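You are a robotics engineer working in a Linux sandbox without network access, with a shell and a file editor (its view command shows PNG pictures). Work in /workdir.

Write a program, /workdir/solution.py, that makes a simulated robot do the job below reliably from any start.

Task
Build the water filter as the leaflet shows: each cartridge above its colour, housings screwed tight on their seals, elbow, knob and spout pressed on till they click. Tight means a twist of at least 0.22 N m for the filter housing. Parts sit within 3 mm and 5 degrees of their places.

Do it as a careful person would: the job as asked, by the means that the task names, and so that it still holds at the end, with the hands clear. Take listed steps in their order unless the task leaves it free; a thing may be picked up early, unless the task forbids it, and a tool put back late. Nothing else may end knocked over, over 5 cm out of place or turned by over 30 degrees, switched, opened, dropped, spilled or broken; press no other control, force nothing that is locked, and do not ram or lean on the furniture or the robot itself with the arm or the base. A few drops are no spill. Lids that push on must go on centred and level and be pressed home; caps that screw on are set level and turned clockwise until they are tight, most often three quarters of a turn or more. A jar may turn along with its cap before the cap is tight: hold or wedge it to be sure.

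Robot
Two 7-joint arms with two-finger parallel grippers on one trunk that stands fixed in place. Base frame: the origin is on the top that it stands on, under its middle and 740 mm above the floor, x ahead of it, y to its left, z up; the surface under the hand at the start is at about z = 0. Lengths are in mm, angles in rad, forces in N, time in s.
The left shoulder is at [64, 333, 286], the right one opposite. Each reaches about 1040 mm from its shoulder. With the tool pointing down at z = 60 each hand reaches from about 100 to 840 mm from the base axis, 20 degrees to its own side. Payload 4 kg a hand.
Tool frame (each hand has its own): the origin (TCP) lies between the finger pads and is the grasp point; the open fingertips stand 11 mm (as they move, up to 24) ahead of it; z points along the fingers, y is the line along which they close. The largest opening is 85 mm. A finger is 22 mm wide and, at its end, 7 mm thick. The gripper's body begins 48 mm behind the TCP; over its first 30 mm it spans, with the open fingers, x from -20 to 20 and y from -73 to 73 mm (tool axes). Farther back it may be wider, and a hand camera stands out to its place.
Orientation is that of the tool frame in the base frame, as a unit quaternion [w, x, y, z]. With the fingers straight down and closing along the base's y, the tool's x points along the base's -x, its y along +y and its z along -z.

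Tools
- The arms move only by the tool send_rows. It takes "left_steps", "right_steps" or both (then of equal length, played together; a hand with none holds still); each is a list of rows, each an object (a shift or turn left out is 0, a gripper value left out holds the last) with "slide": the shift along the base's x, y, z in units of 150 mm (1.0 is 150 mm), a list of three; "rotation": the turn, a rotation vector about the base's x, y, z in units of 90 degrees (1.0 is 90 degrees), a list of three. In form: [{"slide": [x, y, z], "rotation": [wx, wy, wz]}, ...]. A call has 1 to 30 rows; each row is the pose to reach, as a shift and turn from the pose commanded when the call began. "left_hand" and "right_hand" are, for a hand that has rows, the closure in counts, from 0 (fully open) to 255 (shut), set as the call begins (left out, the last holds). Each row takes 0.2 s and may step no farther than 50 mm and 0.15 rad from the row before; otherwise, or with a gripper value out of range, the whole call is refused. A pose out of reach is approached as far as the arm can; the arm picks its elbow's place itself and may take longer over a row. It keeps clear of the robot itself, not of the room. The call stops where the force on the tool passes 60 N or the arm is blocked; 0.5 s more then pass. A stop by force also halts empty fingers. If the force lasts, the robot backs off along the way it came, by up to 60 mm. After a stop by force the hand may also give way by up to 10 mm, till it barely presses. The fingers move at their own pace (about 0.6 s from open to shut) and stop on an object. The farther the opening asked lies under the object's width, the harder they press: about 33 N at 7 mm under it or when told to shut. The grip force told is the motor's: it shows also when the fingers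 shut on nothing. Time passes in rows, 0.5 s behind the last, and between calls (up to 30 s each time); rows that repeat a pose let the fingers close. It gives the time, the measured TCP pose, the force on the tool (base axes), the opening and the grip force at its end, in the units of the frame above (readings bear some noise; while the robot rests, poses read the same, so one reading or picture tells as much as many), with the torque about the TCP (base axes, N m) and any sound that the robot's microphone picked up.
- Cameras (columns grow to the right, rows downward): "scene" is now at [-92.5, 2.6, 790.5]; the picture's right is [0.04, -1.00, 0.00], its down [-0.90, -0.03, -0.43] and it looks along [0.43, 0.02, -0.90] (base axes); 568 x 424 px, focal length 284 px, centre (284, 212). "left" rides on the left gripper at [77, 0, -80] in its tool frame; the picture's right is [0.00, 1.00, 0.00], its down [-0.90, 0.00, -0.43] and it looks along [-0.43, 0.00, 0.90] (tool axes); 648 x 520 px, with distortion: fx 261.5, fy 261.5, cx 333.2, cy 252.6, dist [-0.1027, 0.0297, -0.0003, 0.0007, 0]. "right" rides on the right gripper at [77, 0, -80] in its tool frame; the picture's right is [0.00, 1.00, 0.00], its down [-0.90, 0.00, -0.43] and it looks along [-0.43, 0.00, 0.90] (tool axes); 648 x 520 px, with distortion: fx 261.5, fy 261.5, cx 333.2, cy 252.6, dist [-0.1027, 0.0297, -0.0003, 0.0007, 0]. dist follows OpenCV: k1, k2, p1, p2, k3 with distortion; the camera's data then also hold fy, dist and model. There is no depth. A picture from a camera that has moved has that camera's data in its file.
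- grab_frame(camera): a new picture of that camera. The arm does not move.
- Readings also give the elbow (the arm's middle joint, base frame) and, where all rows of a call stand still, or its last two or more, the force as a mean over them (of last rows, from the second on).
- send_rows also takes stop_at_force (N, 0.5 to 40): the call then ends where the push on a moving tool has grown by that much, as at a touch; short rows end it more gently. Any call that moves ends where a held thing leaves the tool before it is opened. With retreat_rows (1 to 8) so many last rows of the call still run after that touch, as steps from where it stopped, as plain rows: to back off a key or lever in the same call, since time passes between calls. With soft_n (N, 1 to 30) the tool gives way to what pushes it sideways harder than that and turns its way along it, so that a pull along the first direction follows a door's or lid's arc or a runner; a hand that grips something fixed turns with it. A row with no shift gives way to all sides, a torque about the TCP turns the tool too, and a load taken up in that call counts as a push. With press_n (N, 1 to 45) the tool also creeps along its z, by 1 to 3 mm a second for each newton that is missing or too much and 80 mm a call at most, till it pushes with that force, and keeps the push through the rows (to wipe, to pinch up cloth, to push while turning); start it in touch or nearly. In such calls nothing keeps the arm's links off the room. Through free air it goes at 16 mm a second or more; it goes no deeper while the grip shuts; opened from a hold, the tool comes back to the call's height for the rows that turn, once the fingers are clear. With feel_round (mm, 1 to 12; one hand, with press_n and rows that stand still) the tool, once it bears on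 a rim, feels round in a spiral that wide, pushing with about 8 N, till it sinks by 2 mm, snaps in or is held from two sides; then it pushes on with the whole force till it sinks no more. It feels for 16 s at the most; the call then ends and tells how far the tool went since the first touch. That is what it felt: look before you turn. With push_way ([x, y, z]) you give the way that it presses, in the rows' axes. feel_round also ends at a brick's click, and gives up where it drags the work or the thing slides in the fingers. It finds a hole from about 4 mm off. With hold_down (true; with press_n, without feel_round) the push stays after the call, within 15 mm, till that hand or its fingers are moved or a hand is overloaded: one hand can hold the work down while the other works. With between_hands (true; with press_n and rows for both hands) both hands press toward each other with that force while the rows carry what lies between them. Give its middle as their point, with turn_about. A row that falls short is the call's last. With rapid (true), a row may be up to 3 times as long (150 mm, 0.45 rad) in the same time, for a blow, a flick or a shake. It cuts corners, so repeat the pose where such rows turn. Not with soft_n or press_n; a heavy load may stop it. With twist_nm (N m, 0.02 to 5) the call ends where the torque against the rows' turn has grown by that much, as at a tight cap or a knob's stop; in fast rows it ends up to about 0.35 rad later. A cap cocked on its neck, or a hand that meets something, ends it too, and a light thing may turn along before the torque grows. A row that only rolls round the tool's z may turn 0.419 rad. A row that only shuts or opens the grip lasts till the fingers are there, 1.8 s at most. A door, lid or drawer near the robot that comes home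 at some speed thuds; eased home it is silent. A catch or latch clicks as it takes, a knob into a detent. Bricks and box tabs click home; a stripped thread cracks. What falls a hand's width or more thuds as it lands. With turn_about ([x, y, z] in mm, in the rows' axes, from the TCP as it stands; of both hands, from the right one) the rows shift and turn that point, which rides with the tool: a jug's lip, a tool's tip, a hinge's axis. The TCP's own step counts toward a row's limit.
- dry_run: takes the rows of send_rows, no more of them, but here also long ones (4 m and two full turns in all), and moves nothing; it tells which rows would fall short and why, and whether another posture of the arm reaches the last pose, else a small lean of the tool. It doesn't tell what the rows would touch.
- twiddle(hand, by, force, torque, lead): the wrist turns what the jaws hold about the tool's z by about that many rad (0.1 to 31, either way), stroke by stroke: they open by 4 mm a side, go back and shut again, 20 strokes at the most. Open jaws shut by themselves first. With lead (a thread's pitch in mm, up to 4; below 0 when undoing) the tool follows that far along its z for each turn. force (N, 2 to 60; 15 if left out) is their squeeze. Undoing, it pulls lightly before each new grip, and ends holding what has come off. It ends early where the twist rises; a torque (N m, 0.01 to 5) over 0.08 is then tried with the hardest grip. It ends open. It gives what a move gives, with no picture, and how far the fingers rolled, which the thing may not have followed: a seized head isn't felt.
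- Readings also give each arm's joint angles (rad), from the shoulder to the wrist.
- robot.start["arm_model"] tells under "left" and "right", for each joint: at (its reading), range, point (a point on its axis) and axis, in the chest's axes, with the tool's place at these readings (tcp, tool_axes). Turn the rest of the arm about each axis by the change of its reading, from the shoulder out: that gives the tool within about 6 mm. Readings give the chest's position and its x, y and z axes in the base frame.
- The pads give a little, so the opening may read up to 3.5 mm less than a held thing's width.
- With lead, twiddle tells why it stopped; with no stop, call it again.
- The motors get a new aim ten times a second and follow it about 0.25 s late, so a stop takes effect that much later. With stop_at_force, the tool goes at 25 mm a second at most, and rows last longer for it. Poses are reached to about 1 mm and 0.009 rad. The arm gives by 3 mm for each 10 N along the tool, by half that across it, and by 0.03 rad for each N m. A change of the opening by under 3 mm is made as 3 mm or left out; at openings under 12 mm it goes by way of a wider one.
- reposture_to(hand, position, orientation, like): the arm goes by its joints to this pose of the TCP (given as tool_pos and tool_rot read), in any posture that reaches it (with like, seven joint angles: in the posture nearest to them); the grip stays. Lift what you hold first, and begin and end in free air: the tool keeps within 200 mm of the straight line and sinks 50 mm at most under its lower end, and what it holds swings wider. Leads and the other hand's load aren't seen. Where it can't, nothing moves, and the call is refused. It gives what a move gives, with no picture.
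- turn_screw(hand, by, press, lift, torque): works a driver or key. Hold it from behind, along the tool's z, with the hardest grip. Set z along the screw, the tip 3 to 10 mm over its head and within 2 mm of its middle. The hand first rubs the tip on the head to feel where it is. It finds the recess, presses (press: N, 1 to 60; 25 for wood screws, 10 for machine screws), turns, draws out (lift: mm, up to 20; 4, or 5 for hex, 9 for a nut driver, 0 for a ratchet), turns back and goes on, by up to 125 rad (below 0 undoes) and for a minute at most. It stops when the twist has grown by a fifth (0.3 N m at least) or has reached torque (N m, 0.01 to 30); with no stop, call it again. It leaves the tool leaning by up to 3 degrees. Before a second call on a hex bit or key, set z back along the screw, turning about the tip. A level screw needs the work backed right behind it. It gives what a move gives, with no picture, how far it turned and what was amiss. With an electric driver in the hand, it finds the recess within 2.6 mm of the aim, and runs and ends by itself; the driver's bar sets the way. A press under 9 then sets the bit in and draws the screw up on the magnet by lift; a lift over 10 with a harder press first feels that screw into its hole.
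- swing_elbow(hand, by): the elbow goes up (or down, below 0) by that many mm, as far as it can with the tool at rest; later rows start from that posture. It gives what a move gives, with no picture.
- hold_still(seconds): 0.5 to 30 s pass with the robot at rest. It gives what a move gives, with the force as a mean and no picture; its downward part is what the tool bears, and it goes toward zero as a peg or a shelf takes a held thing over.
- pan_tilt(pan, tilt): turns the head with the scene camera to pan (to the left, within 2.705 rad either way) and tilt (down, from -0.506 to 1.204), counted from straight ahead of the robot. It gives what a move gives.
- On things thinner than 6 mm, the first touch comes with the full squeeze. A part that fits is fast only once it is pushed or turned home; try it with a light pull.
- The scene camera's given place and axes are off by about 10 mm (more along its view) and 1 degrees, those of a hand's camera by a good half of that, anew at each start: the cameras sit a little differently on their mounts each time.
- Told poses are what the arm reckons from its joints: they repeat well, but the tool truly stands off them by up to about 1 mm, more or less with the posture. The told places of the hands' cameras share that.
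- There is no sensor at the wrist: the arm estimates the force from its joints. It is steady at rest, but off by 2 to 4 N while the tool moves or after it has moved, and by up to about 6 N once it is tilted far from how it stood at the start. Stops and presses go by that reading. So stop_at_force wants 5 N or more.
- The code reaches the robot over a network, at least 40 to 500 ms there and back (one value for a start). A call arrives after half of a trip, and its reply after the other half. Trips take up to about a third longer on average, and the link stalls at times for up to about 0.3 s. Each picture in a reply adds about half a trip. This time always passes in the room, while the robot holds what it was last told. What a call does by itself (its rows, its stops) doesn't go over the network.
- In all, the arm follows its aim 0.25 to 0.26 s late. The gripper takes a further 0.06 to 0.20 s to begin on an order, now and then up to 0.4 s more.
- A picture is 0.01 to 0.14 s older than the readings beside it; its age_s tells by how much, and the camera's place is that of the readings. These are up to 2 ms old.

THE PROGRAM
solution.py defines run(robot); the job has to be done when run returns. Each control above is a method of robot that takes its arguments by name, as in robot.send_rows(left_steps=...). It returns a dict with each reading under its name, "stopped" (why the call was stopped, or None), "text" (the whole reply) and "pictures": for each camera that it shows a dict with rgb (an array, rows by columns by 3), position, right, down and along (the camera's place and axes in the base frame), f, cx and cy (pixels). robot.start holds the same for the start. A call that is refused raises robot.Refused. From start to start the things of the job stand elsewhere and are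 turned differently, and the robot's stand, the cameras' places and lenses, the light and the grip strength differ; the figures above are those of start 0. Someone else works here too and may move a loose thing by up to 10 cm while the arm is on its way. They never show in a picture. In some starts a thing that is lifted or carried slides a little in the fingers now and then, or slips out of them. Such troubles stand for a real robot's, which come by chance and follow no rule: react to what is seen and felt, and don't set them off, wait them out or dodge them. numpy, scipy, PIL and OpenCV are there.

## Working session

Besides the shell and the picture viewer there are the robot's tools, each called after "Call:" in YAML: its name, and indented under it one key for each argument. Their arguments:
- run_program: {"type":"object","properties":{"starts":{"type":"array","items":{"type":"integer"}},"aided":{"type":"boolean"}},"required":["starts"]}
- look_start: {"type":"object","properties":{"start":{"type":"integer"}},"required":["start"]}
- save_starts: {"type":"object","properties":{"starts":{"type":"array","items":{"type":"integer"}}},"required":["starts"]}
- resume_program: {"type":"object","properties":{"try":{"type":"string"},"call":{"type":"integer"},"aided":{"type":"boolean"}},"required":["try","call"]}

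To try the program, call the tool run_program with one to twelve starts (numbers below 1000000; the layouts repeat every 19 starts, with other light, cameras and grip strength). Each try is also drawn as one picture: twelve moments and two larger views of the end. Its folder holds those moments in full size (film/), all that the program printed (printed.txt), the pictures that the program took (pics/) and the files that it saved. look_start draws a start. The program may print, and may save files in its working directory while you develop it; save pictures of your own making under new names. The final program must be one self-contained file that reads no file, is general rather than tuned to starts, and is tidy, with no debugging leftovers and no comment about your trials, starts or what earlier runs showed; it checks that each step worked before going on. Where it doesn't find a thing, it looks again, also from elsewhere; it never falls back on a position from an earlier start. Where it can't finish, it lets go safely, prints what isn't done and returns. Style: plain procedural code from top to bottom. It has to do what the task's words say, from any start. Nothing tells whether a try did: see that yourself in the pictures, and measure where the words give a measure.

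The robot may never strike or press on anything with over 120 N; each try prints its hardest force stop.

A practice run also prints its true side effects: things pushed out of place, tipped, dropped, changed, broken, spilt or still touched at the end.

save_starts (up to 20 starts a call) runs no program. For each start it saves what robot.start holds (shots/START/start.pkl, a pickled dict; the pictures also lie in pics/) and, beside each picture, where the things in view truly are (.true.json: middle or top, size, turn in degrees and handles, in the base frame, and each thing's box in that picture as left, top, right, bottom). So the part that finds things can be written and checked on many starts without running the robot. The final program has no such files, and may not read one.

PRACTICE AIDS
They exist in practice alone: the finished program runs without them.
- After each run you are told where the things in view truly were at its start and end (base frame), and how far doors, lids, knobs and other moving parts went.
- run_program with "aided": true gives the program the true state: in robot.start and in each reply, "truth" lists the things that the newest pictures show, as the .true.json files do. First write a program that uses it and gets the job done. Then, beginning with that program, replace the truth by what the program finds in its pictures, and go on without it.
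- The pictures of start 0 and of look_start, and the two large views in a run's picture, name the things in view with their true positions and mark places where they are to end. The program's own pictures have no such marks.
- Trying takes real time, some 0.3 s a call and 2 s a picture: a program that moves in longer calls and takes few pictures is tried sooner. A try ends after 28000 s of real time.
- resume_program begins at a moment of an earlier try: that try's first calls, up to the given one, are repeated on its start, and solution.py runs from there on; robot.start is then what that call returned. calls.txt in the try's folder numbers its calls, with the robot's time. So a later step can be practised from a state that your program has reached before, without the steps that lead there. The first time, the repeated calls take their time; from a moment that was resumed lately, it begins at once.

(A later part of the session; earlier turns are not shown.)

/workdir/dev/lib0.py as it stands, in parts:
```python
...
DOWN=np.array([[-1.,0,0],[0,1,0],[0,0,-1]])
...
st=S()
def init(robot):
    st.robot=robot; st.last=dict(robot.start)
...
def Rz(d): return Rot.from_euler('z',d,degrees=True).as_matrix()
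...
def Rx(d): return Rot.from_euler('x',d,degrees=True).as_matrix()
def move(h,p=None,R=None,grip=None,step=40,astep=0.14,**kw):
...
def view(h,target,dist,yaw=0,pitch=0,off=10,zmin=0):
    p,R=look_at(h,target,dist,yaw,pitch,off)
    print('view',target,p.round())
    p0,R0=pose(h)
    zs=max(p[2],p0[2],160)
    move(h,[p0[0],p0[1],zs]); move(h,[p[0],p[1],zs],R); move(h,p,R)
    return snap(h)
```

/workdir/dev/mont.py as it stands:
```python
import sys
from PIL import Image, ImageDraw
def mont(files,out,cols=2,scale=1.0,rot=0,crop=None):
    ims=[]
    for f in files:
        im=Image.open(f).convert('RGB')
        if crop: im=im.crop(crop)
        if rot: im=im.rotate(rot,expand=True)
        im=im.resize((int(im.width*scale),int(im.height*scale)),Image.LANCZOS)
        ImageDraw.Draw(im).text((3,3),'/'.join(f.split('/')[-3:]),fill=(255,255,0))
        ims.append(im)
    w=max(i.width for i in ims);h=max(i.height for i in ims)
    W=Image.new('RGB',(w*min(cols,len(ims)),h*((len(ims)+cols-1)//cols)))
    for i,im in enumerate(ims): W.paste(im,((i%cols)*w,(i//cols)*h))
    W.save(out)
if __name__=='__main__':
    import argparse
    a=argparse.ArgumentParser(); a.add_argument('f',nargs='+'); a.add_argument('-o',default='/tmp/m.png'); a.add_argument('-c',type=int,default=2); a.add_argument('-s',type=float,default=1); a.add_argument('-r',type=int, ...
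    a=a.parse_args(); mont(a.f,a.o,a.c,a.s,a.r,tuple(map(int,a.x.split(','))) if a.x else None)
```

Call:
run_program:
  starts: [0]
  aided: true

```text
start 0: the program ran to its end; ended at 74 s after 53 calls; force stops 0; side effects: none; picture: runs/003_start0/film.png
truly, at the start (base frame, mm): housing seal middle [253.0, 78.0, 19.0], turned -89.0 degrees; sediment cartridge middle [411.0, -310.0, 40.0], turned 155.0 degrees; housing seal middle [254.0, -7.0, 19.0], turned -89.0 degrees; carbon cartridge middle [97.0, 16.0, 40.0], turned 74.0 degrees; housing seal middle [255.0, -92.0, 19.0], turned -89.0 degrees; mineral cartridge middle [263.0, -244.0, 40.0], turned -15.0 degrees; filter housing middle [437.0, 371.0, 26.0], turned -2.0 degrees; filter housing middle [345.0, 261.0, 26.0], turned 100.0 degrees; filter housing middle [239.0, 303.0, 26.0], turned 94.0 degrees; inlet elbow middle [169.0, -48.0, 8.0], turned 158.0 degrees; valve knob middle [473.0, -189.0, 12.0], turned 31.0 degrees; swivel spout middle [452.0, -253.0, 9.0], turned -77.0 degrees; filter base middle [365.0, 10.0, 25.0], turned -90.0 degrees; seal board middle [254.0, -7.0, 12.0], turned -89.0 degrees; filter leaflet middle [610.0, 123.0, 133.0], turned -87.0 degrees; tap cover middle [400.0, -385.0, 19.0], turned -90.0 degrees
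truly, at the end (base frame, mm): housing seal middle [253.0, 78.0, 19.0], turned -89.0 degrees; sediment cartridge middle [411.0, -310.0, 40.0], turned 155.0 degrees; housing seal middle [254.0, -7.0, 19.0], turned -89.0 degrees; carbon cartridge middle [97.0, 16.0, 40.0], turned 74.0 degrees; housing seal middle [255.0, -92.0, 19.0], turned -89.0 degrees; mineral cartridge middle [263.0, -244.0, 40.0], turned -15.0 degrees; filter housing middle [437.0, 371.0, 26.0], turned -2.0 degrees; filter housing middle [345.0, 261.0, 26.0], turned 100.0 degrees; filter housing middle [239.0, 303.0, 26.0], turned 94.0 degrees; inlet elbow middle [169.0, -48.0, 8.0], turned 158.0 degrees; valve knob middle [473.0, -189.0, 12.0], turned 31.0 degrees; swivel spout middle [452.0, -253.0, 9.0], turned -77.0 degrees; tap cover middle [400.0, -385.0, 19.0], turned -90.0 degrees; knurled clamp ring middle [320.0, -390.0, 12.0], turned -90.0 degrees; filter base middle [365.0, 10.0, 25.0], turned -90.0 degrees; seal board middle [254.0, -7.0, 12.0], turned -89.0 degrees
view [565, -30, 70] [547. -30. 132.]
view [565, 70, 70] [547.  70. 132.]
view [169, -48, 8] [224. -48.  46.]
view [169, -48, 8] [188.   4.  46.]
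view [169, -48, 8] [127. -13.  46.]
view [473, -189, 12] [ 526. -189.   60.]
view [452, -253, 9] [ 491. -253.  127.]
view [452, -223, 9] [ 484. -242.   84.]
view [365, -130, 40] [ 375. -130.  111.]
view [365, -80, 40] [352. -80. 101.]
view [345, 261, 26] [389. 261. 124.]
view [239, 303, 26] [261. 341. 124.]
view [365, 150, 40] [375. 150. 111.]
```

```bash
cd /workdir; P=runs/003_start0/pics; F=($(ls $P/*.png | grep -v 000_)); echo ${F[@]}; python3 dev/mont.py ${F[@]:0:6} -r 180 -c 3 -o /tmp/a.png -x 74,0,574,400 -s 1.3;  python3 dev/mont.py ${F[@]:6:9} -r 180 -c 3 -o /tmp/b.png -x 74,0,574,400 -s 1.3
```

```text
runs/003_start0/pics/005_right.png runs/003_start0/pics/009_right.png runs/003_start0/pics/014_right.png runs/003_start0/pics/019_right.png runs/003_start0/pics/024_right.png runs/003_start0/pics/030_right.png runs/003_start0/pics/034_right.png runs/003_start0/pics/039_right.png runs/003_start0/pics/044_right.png runs/003_start0/pics/049_right.png runs/003_start0/pics/055_left.png runs/003_start0/pics/060_left.png runs/003_start0/pics/064_left.png
```

View /tmp/a.png

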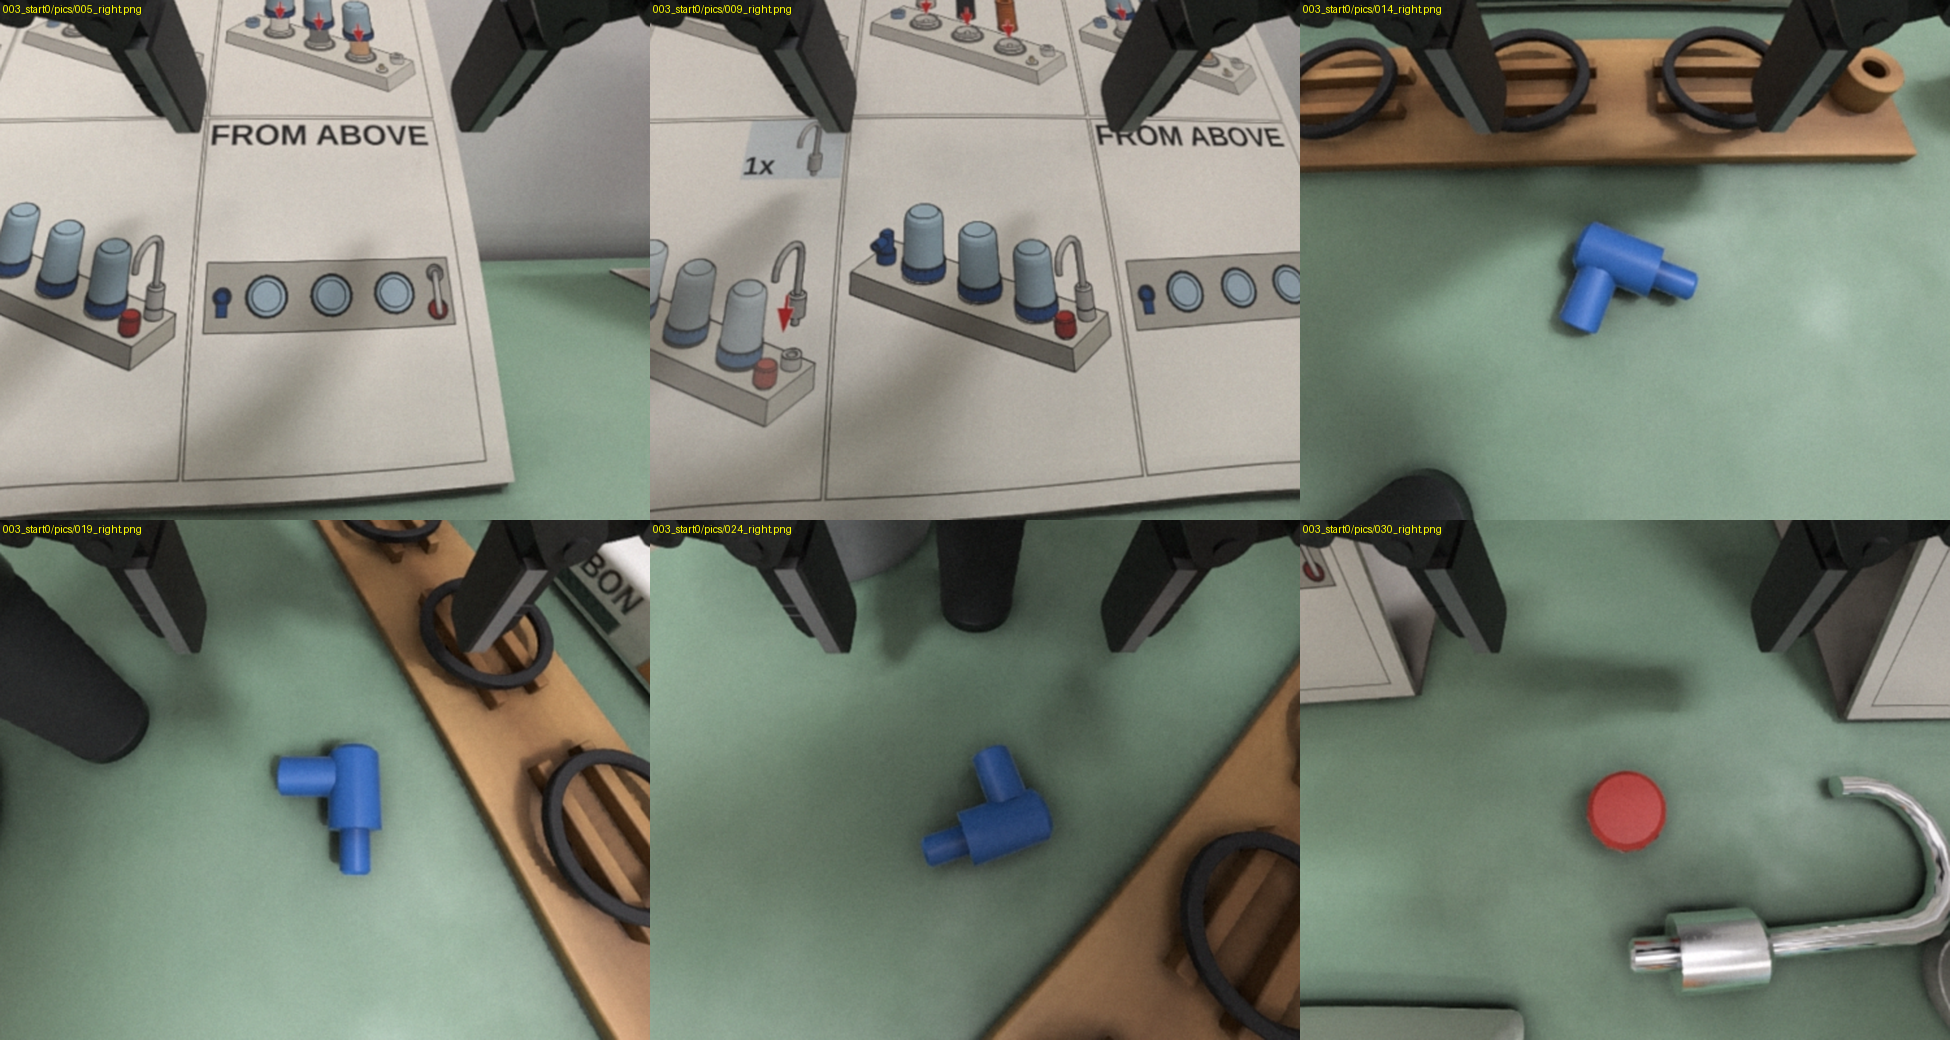

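View /tmp/b.png

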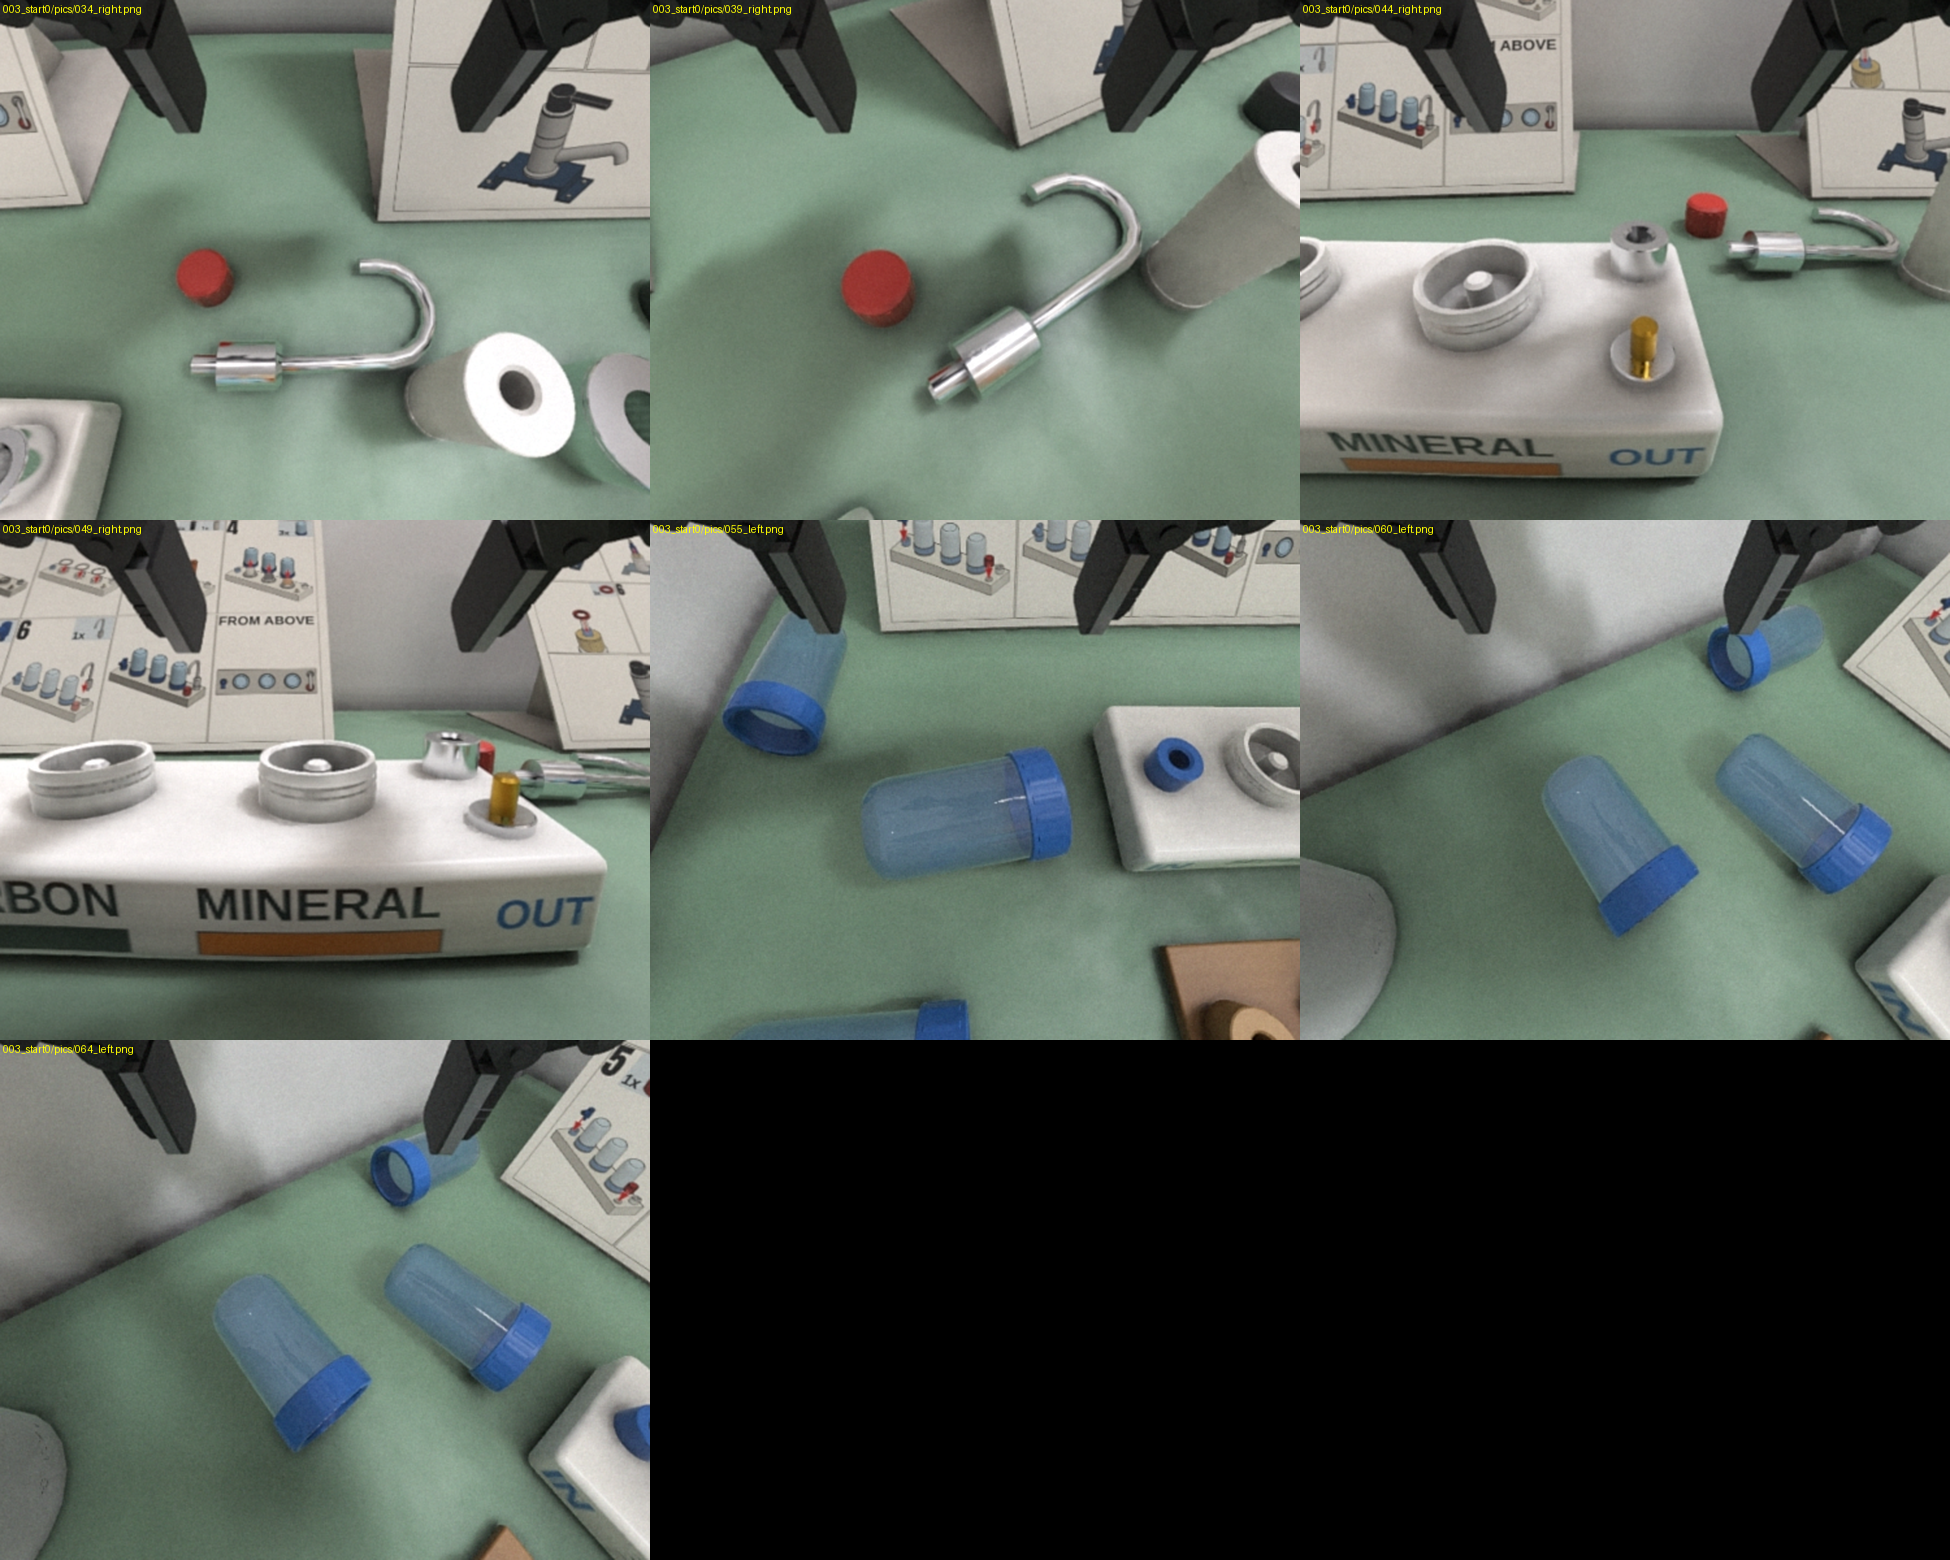

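```bash
cd /workdir
python3 - <<'E'
import pickle,numpy as np,cv2
from scipy.spatial.transform import Rotation as Rot
np.set_printoptions(precision=3,suppress=True,linewidth=150)
for s in range(5):
    d=pickle.load(open(f'shots/{s}/start.pkl','rb'))
    for h in ('left','right'):
        p=d['pictures'][h]; m=d['arm_model'][h]
        q=d[h+'_tool_rot']; R=Rot.from_quat(q[1:]+q[:1]).as_matrix()
        print(s,h,R.T@(p['position']-d[h+'_tool_pos']),R.T@p['right'],R.T@p['along'],p['cx'],p['cy'],p['dist'])
from PIL import Image
W=Image.new('RGB',(648*3,520*3))
for i,s in enumerate([1,2,3,4,7,8,10,12,16]):
    W.paste(Image.open(f'shots/{s}/pics/000_left.png').rotate(180),((i%3)*648,(i//3)*520))
W.resize((1620,1300)).save('/tmp/a.png')
E
```

```text
0 left [ 76.741  -0.254 -79.454] [-0.001  1.    -0.001] [-0.43   0.     0.903] 333.2 252.6 [-0.103  0.03  -0.     0.001  0.   ]
0 right [ 76.739   0.813 -79.752] [-0.001  1.    -0.002] [-0.43   0.001  0.903] 333.2 252.6 [-0.103  0.03  -0.     0.001  0.   ]
1 left [ 77.6     0.155 -79.2  ] [-0.001  1.    -0.   ] [-0.43  -0.     0.903] 333.2 252.6 [-0.103  0.03  -0.     0.001  0.   ]
1 right [ 76.6  -1.3 -80.3] [-0.001  1.    -0.001] [-0.429  0.     0.903] 333.2 252.6 [-0.103  0.03  -0.     0.001  0.   ]
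2 left [ 76.742   0.246 -79.554] [-0.     1.    -0.001] [-0.429  0.001  0.903] 333.2 252.6 [-0.103  0.03  -0.     0.001  0.   ]
2 right [ 77.8     0.144 -80.3  ] [ 0.     1.    -0.001] [-0.428  0.001  0.904] 333.2 252.6 [-0.103  0.03  -0.     0.001  0.   ]
3 left [ 77.3     0.255 -79.6  ] [-0.001  1.    -0.001] [-0.431 -0.     0.902] 333.2 252.6 [-0.103  0.03  -0.     0.001  0.   ]
3 right [ 77.3  -1.  -80.2] [ 0.  1. -0.] [-0.431  0.001  0.902] 333.2 252.6 [-0.103  0.03  -0.     0.001  0.   ]
4 left [ 77.1    -0.146 -79.3  ] [-0.002  1.     0.   ] [-0.429 -0.001  0.903] 333.2 252.6 [-0.103  0.03  -0.     0.001  0.   ]
4 right [ 76.46   -0.86  -79.946] [-0.002  1.     0.   ] [-0.43  -0.001  0.903] 333.2 252.6 [-0.103  0.03  -0.     0.001  0.   ]
```

View /tmp/a.png

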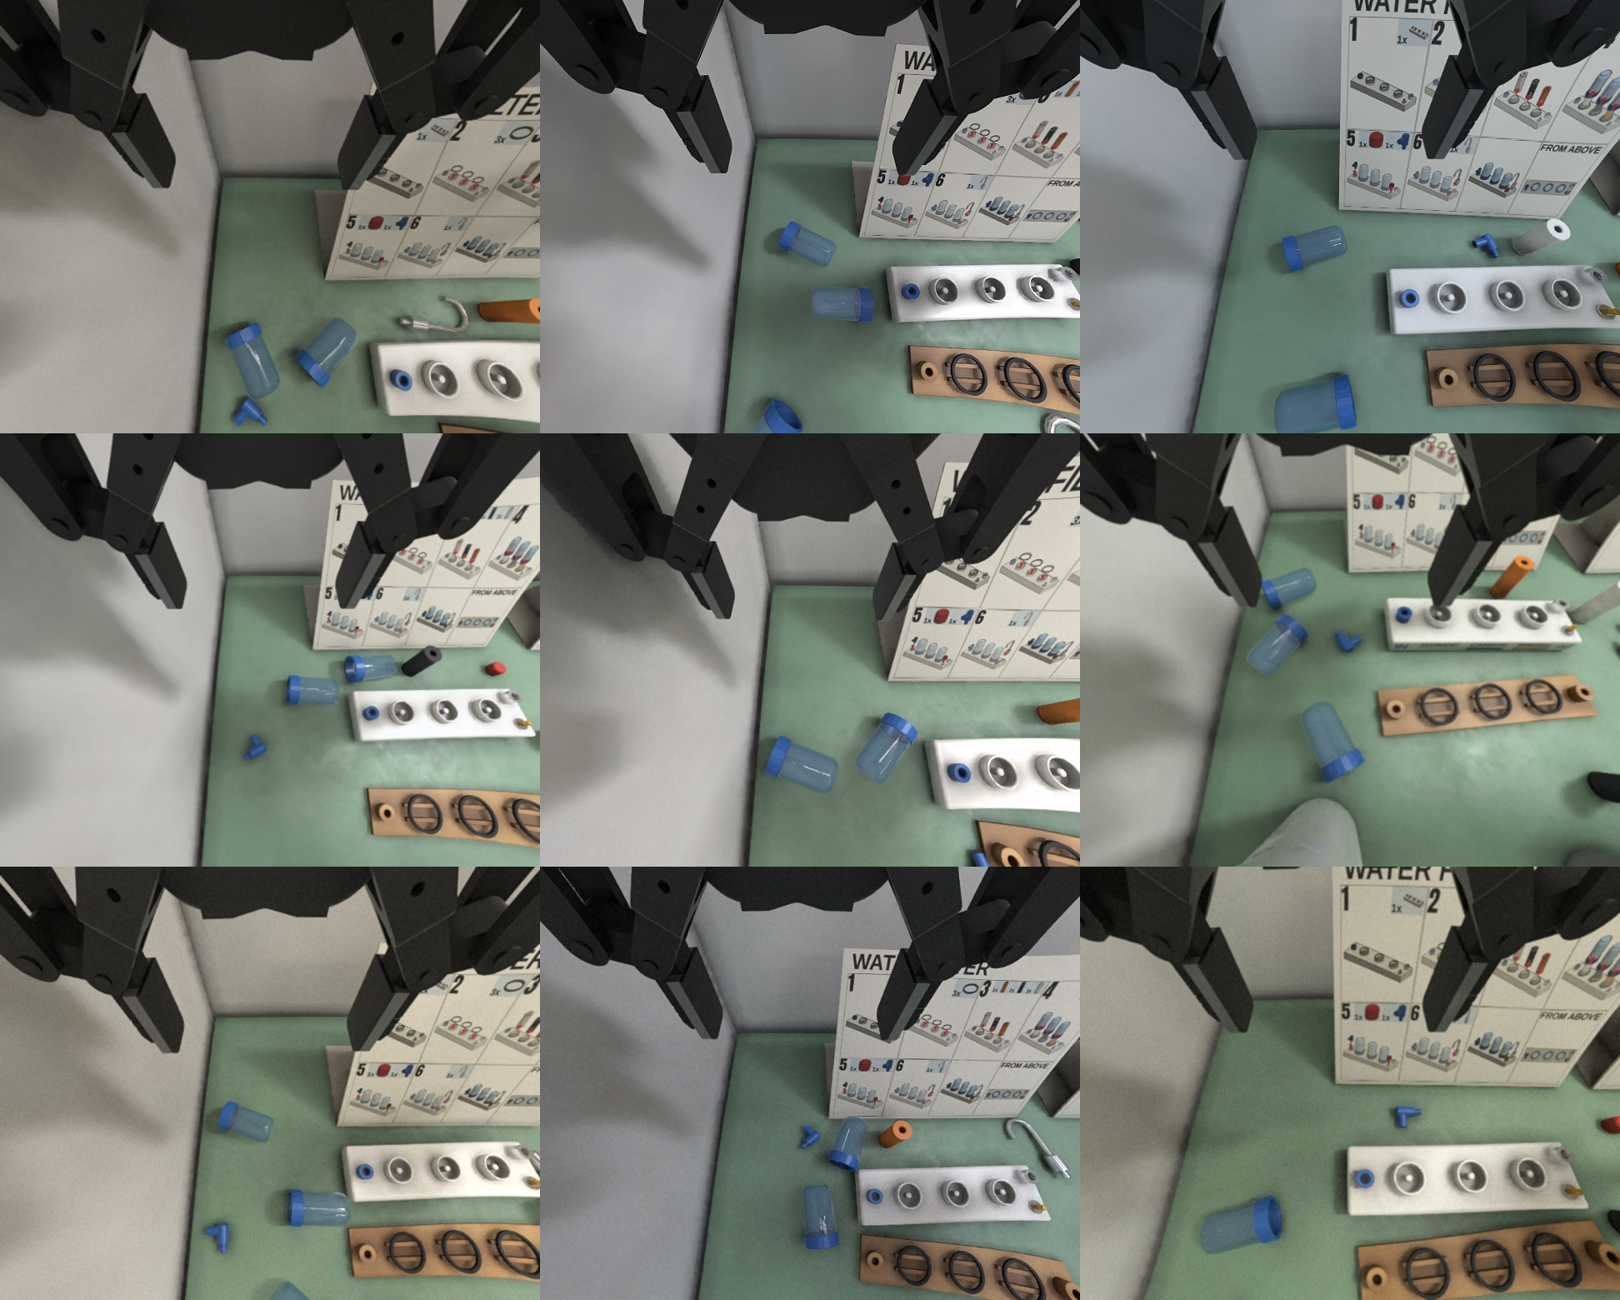

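```bash
cd /workdir; cat >> dev/lib0.py <<'E'
import pickle
LOG=[]
def snap(c,name=None):
    r=st.robot.grab_frame(camera=c); p=r['pictures'][c]
    LOG.append(dict(cam=c,name=name,pic=p,read=dict(st.last),keys=list(r.keys()),truth=r.get('truth')))
    return p
def dump(f='log.pkl'): pickle.dump(LOG,open(f,'wb'))
E
cat > solution.py <<'E'
exec(open('/workdir/dev/lib0.py').read())
def run(robot):
    init(robot)
    h='right'
    for (y,yaw,pitch,d) in [(10,0,0,260),(10,60,0,240),(10,120,0,240),(10,180,0,240),(-110,180,0,160),(-110,90,0,160),(-110,0,0,160),(120,0,0,160),(120,60,0,160),(120,30,-30,160),(-110,30,-30,160),(10,0,-35,200)]:
        view(h,[365,y,40],d,yaw,pitch,15)
    move(h,[380,-50,200],DOWN)
    for g in (60,120,180,255,0):
        r=move(h,grip=g); r=move(h); r=move(h); print(g,r['right_grip_width'],r['right_grip_force'],r['clock']); snap(h,'grip%d'%g)
    # left looks at right
    move(h,[380,-60,250],DOWN)
    move('left',[380,230,300],Rx(-50)@Rz(-90)@DOWN)
    snap('left','hand')
    move(h,None,Rz(90)@DOWN); snap('left','hand')
    move(h,None,Rz(180)@DOWN); snap('left','hand')
    move(h,None,Rz(90)@DOWN,grip=255); snap('left','hand'); snap('scene')
    dump()
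E
```

```text
(no output)
```

Call:
run_program:
  starts: [0]
  aided: true

```text
start 0: the program ran to its end; ended at 98 s after 79 calls; force stops 0; side effects: none; picture: runs/004_start0/film.png
truly, at the start (base frame, mm): housing seal middle [253.0, 78.0, 19.0], turned -89.0 degrees; sediment cartridge middle [411.0, -310.0, 40.0], turned 155.0 degrees; housing seal middle [254.0, -7.0, 19.0], turned -89.0 degrees; carbon cartridge middle [97.0, 16.0, 40.0], turned 74.0 degrees; housing seal middle [255.0, -92.0, 19.0], turned -89.0 degrees; mineral cartridge middle [263.0, -244.0, 40.0], turned -15.0 degrees; filter housing middle [437.0, 371.0, 26.0], turned -2.0 degrees; filter housing middle [345.0, 261.0, 26.0], turned 100.0 degrees; filter housing middle [239.0, 303.0, 26.0], turned 94.0 degrees; inlet elbow middle [169.0, -48.0, 8.0], turned 158.0 degrees; valve knob middle [473.0, -189.0, 12.0], turned 31.0 degrees; swivel spout middle [452.0, -253.0, 9.0], turned -77.0 degrees; filter base middle [365.0, 10.0, 25.0], turned -90.0 degrees; seal board middle [254.0, -7.0, 12.0], turned -89.0 degrees; filter leaflet middle [610.0, 123.0, 133.0], turned -87.0 degrees; tap cover middle [400.0, -385.0, 19.0], turned -90.0 degrees
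truly, at the end (base frame, mm): housing seal middle [253.0, 78.0, 19.0], turned -89.0 degrees; sediment cartridge middle [411.0, -310.0, 40.0], turned 155.0 degrees; housing seal middle [254.0, -7.0, 19.0], turned -89.0 degrees; carbon cartridge middle [97.0, 16.0, 40.0], turned 74.0 degrees; housing seal middle [255.0, -92.0, 19.0], turned -89.0 degrees; mineral cartridge middle [263.0, -244.0, 40.0], turned -15.0 degrees; filter housing middle [437.0, 371.0, 26.0], turned -2.0 degrees; filter housing middle [345.0, 261.0, 26.0], turned 100.0 degrees; filter housing middle [239.0, 303.0, 26.0], turned 94.0 degrees; inlet elbow middle [169.0, -48.0, 8.0], turned 158.0 degrees; valve knob middle [473.0, -189.0, 12.0], turned 31.0 degrees; swivel spout middle [452.0, -253.0, 9.0], turned -77.0 degrees; filter base middle [365.0, 10.0, 25.0], turned -90.0 degrees; seal board middle [254.0, -7.0, 12.0], turned -89.0 degrees; filter leaflet middle [610.0, 123.0, 133.0], turned -87.0 degrees; tap cover middle [400.0, -385.0, 19.0], turned -90.0 degrees
view [365, 10, 40] [395.  10. 216.]
view [365, 10, 40] [382.  39. 196.]
view [365, 10, 40] [348.  39. 196.]
view [365, 10, 40] [332.  10. 196.]
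view [365, -110, 40] [ 317. -110.  117.]
view [365, -110, 40] [365. -62. 117.]
view [365, -110, 40] [ 413. -110.  117.]
view [365, 120, 40] [413. 120. 117.]
view [365, 120, 40] [389. 161. 117.]
view [365, 120, 40] [367. 121. 131.]
view [365, -110, 40] [ 367. -109.  131.]
view [365, 10, 40] [331.  10. 159.]
60 65.3 0.0 67.6
120 45.2 0.0 71.9
180 25.2 0.0 76.0
255 0.0 24.9 80.2
0 85.2 0.0 84.6
STOP stopped in row 7 (left hand): the arm was blocked (forearm on something outside); the commanded pose is now the measured one
```

```bash
cd /workdir; ls runs/004_start0; P=runs/004_start0/pics; F=($(ls $P/*.png | grep -v 000_)); echo ${#F[@]}; python3 dev/mont.py ${F[@]:12:10} -c 4 -o /tmp/a.png -s 0.7
```

```text
calls.txt
film
film.png
log.pkl
pics
printed.txt
solution.py
22
```

View /tmp/a.png

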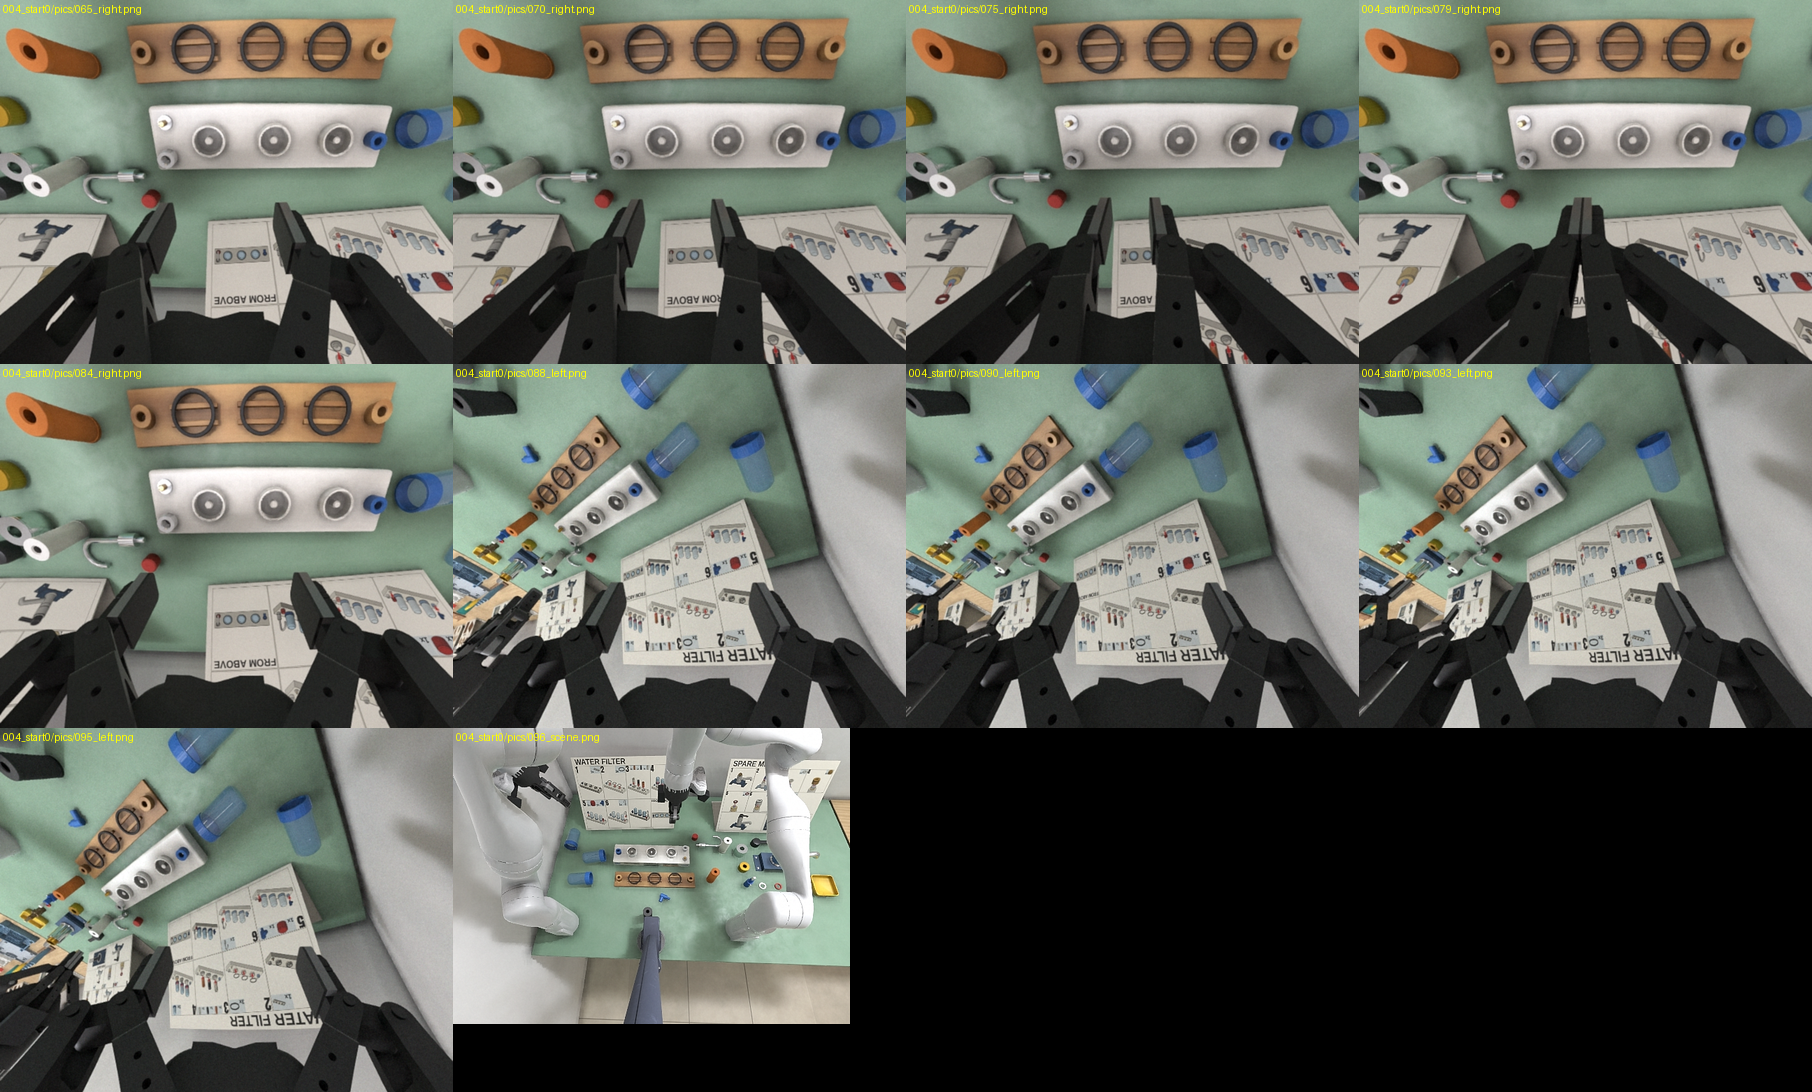

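```bash
cd /workdir; cat > dev/v0.py <<'E'
import numpy as np, cv2, pickle, json
from scipy.spatial.transform import Rotation as Rot
from scipy.optimize import least_squares
np.set_printoptions(precision=2,suppress=True,linewidth=170)
def loadpic(f):
    p=json.load(open(f.replace('.png','.json'))); p={k:(np.array(v) if isinstance(v,list) else v) for k,v in p.items()}
    p['rgb']=cv2.imread(f)[:,:,::-1].copy(); return p
def cam(p,c=np.zeros(6)):
    R=np.array([p['right'],p['down'],p['along']]).T
    u,_,v=np.linalg.svd(R); R=u@v
    return dict(R=R@Rot.from_rotvec(c[3:]).as_matrix(),t=p['position']+R@c[:3],f=p['f'],c=np.array([p['cx'],p['cy']]),d=p.get('dist',np.zeros(5)))
def proj(c,P):
    q=(np.asarray(P,float)-c['t'])@c['R']; x=q[...,0]/q[...,2]; y=q[...,1]/q[...,2]
    k1,k2,p1,p2,k3=c['d']; r=x*x+y*y; s=1+k1*r+k2*r*r
    return np.stack([x*s+2*p1*x*y+p2*(r+2*x*x),y*s+p1*(r+2*y*y)+2*p2*x*y],-1)*c['f']+c['c']
def ray(c,uv):
    uv=np.asarray(uv,float).reshape(-1,1,2)
    K=np.array([[c['f'],0,c['c'][0]],[0,c['f'],c['c'][1]],[0,0,1]])
    n=cv2.undistortPointsIter(uv,K,np.asarray(c['d'],float),None,None,(3,30,1e-6))[:,0]
    return np.c_[n,np.ones(len(n))]@c['R'].T
def onz(c,uv,z):
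    d=ray(c,uv); return c['t']+d*((z-c['t'][2])/d[:,2])[:,None]
def rect(p,c,x0,x1,y0,y1,z,s=3):
    X,Y=np.meshgrid(np.arange(x1,x0,-1/s),np.arange(y1,y0,-1/s),indexing='ij')
    uv=proj(c,np.stack([X,Y,X*0+z],-1)).astype(np.float32)
    return cv2.remap(p['rgb'],uv[...,0],uv[...,1],cv2.INTER_CUBIC)
def save(f,im): cv2.imwrite(f,np.ascontiguousarray(im[:,:,::-1]))
def samp(im,uv):
    sh=uv.shape[:-1]; uv=uv.reshape(len(uv),-1,2).astype(np.float32)
    o=cv2.remap(im,uv[...,0],uv[...,1],cv2.INTER_LINEAR,borderMode=cv2.BORDER_REPLICATE)
    return o.reshape(sh+im.shape[2:])
E
python3 - <<'E'
import sys; sys.path.insert(0,'dev')
from v0 import *
L=pickle.load(open('runs/004_start0/log.pkl','rb'))
print(L[0]['keys'])
for l in L:
    r=l['read'];h=l['cam'];p=l['pic']
    if h=='scene':continue
    q=r[h+'_tool_rot']; R=Rot.from_quat(q[1:]+q[:1]).as_matrix()
    print(h,R.T@(p['position']-r[h+'_tool_pos']),(R.T@p['along']*1000),(R.T@p['right']*1000),r[h+'_joint angles'])
a=L[6]['pic']['rgb'][90:260,180:480]; b=L[7]['pic']['rgb'][90:260,180:480]
c=loadpic('runs/003_start0/pics/049_right.png')['rgb'][130:300,130:430]
d=L[11]['pic']['rgb'][340:510,180:480]
im=np.vstack([np.hstack([a,b]),np.hstack([c,L[9]['pic']['rgb'][90:260,180:480]])])
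save('/tmp/a.png',cv2.resize(im[::-1,::-1],None,fx=3,fy=3,interpolation=cv2.INTER_CUBIC))
E
```

```text
['stopped', 'text', 'taken', 'truth', 'pictures']
right [ 76.5    0.65 -79.7 ] [-430.6     0.74  902.6 ] [  -1.2 1000.    -1.5] [0.761, 0.476, -0.044, 1.539, 0.023, 1.127, 2.334]
right [ 76.33  -0.02 -80.05] [-432.18   -0.6   901.87] [ -0.95 999.99   0.23] [0.466, 0.614, -0.634, 1.504, 0.377, 1.154, 3.023]
right [ 76.44  -0.88 -80.04] [-431.33    0.71  902.25] [ -0.71 999.92  -1.12] [0.314, 1.419, -2.056, 1.573, 1.403, 2.049, 3.056]
right [ 76.28  -0.55 -80.24] [-431.21    0.39  902.22] [  -2.24 1000.08   -1.44] [0.312, 1.419, -2.058, 1.58, 1.4, 2.047, 3.065]
right [ 76.26  -0.96 -79.98] [-431.     -0.61  902.28] [  -2.   1000.05   -0.23] [0.304, 1.422, -2.063, 1.599, 1.398, 2.042, 3.063]
right [ 76.47  -0.25 -80.36] [-432.19   -1.41  901.77] [  -2.27 1000.01    0.52] [-0.019, 1.37, -1.792, 1.89, 1.304, 1.719, 2.806]
right [ 76.6    0.86 -80.4 ] [-430.      1.49  902.9 ] [  -1.5  1000.01   -2.3 ] [-0.211, 1.194, -1.597, 1.864, 1.203, 1.485, 1.499]
right [ 76.28   0.39 -80.14] [-429.52    1.96  903.04] [  -0.49 1000.     -2.31] [0.382, 1.244, -1.443, 1.262, 1.215, 1.555, 1.52]
right [ 76.05  -0.44 -80.11] [-433.03   -0.2   901.44] [ -0.63 999.95   0.03] [0.489, 1.311, -1.532, 1.178, 1.312, 1.634, 2.517]
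right [ 76.16   0.12 -79.3 ] [-429.12    0.98  903.38] [ -2.18 999.95  -2.1 ] [0.379, 1.133, -1.445, 1.901, 1.71, 1.412, 1.354]
right [ 76.34   0.39 -79.93] [-430.66   -0.61  902.55] [  -0.82 1000.04    0.19] [-0.222, 1.077, -1.684, 2.475, 1.702, 1.36, 1.306]
right [ 76.27   0.79 -79.79] [-430.72   -1.64  902.5 ] [  -1.14 1000.      1.16] [0.48, 0.934, -1.372, 2.08, 1.468, 1.599, 0.677]
right [ 76.5    0.45 -79.9 ] [-429.8     0.81  902.9 ] [  -0.2  1000.01   -1.1 ] [-0.045, 1.086, -1.707, 1.714, 1.072, 1.62, 1.422]
right [ 76.4    0.45 -79.9 ] [-429.8     0.91  902.9 ] [  -0.1  1000.01   -1.1 ] [-0.045, 1.086, -1.707, 1.714, 1.072, 1.62, 1.422]
right [ 76.4    0.45 -80.  ] [-429.8     0.81  902.9 ] [  -0.1  1000.01   -1.1 ] [-0.045, 1.086, -1.707, 1.714, 1.072, 1.62, 1.422]
right [ 76.4    0.45 -80.  ] [-429.8     0.91  902.9 ] [  -0.1  1000.01   -1.1 ] [-0.045, 1.086, -1.707, 1.714, 1.072, 1.62, 1.422]
right [ 76.4    0.45 -79.9 ] [-429.8     0.81  902.9 ] [  -0.1  1000.01   -1.  ] [-0.045, 1.086, -1.705, 1.716, 1.072, 1.62, 1.422]
left [ 76.9    0.36 -79.41] [-430.77    0.71  902.46] [  -0.68 1000.04   -1.06] [1.141, 0.454, 1.922, 1.955, -0.745, 1.513, -1.642]
left [ 77.     0.49 -79.35] [-430.63   -0.42  902.5 ] [  -2.25 1000.08   -0.51] [1.14, 0.454, 1.922, 1.955, -0.745, 1.513, -1.642]
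left [ 76.97   0.47 -79.44] [-430.61   -0.4   902.59] [  -2.25 1000.08   -0.51] [1.14, 0.454, 1.922, 1.955, -0.745, 1.513, -1.642]
left [ 77.     0.49 -79.35] [-430.63   -0.42  902.5 ] [  -2.25 1000.08   -0.51] [1.14, 0.454, 1.922, 1.955, -0.745, 1.513, -1.642]
```

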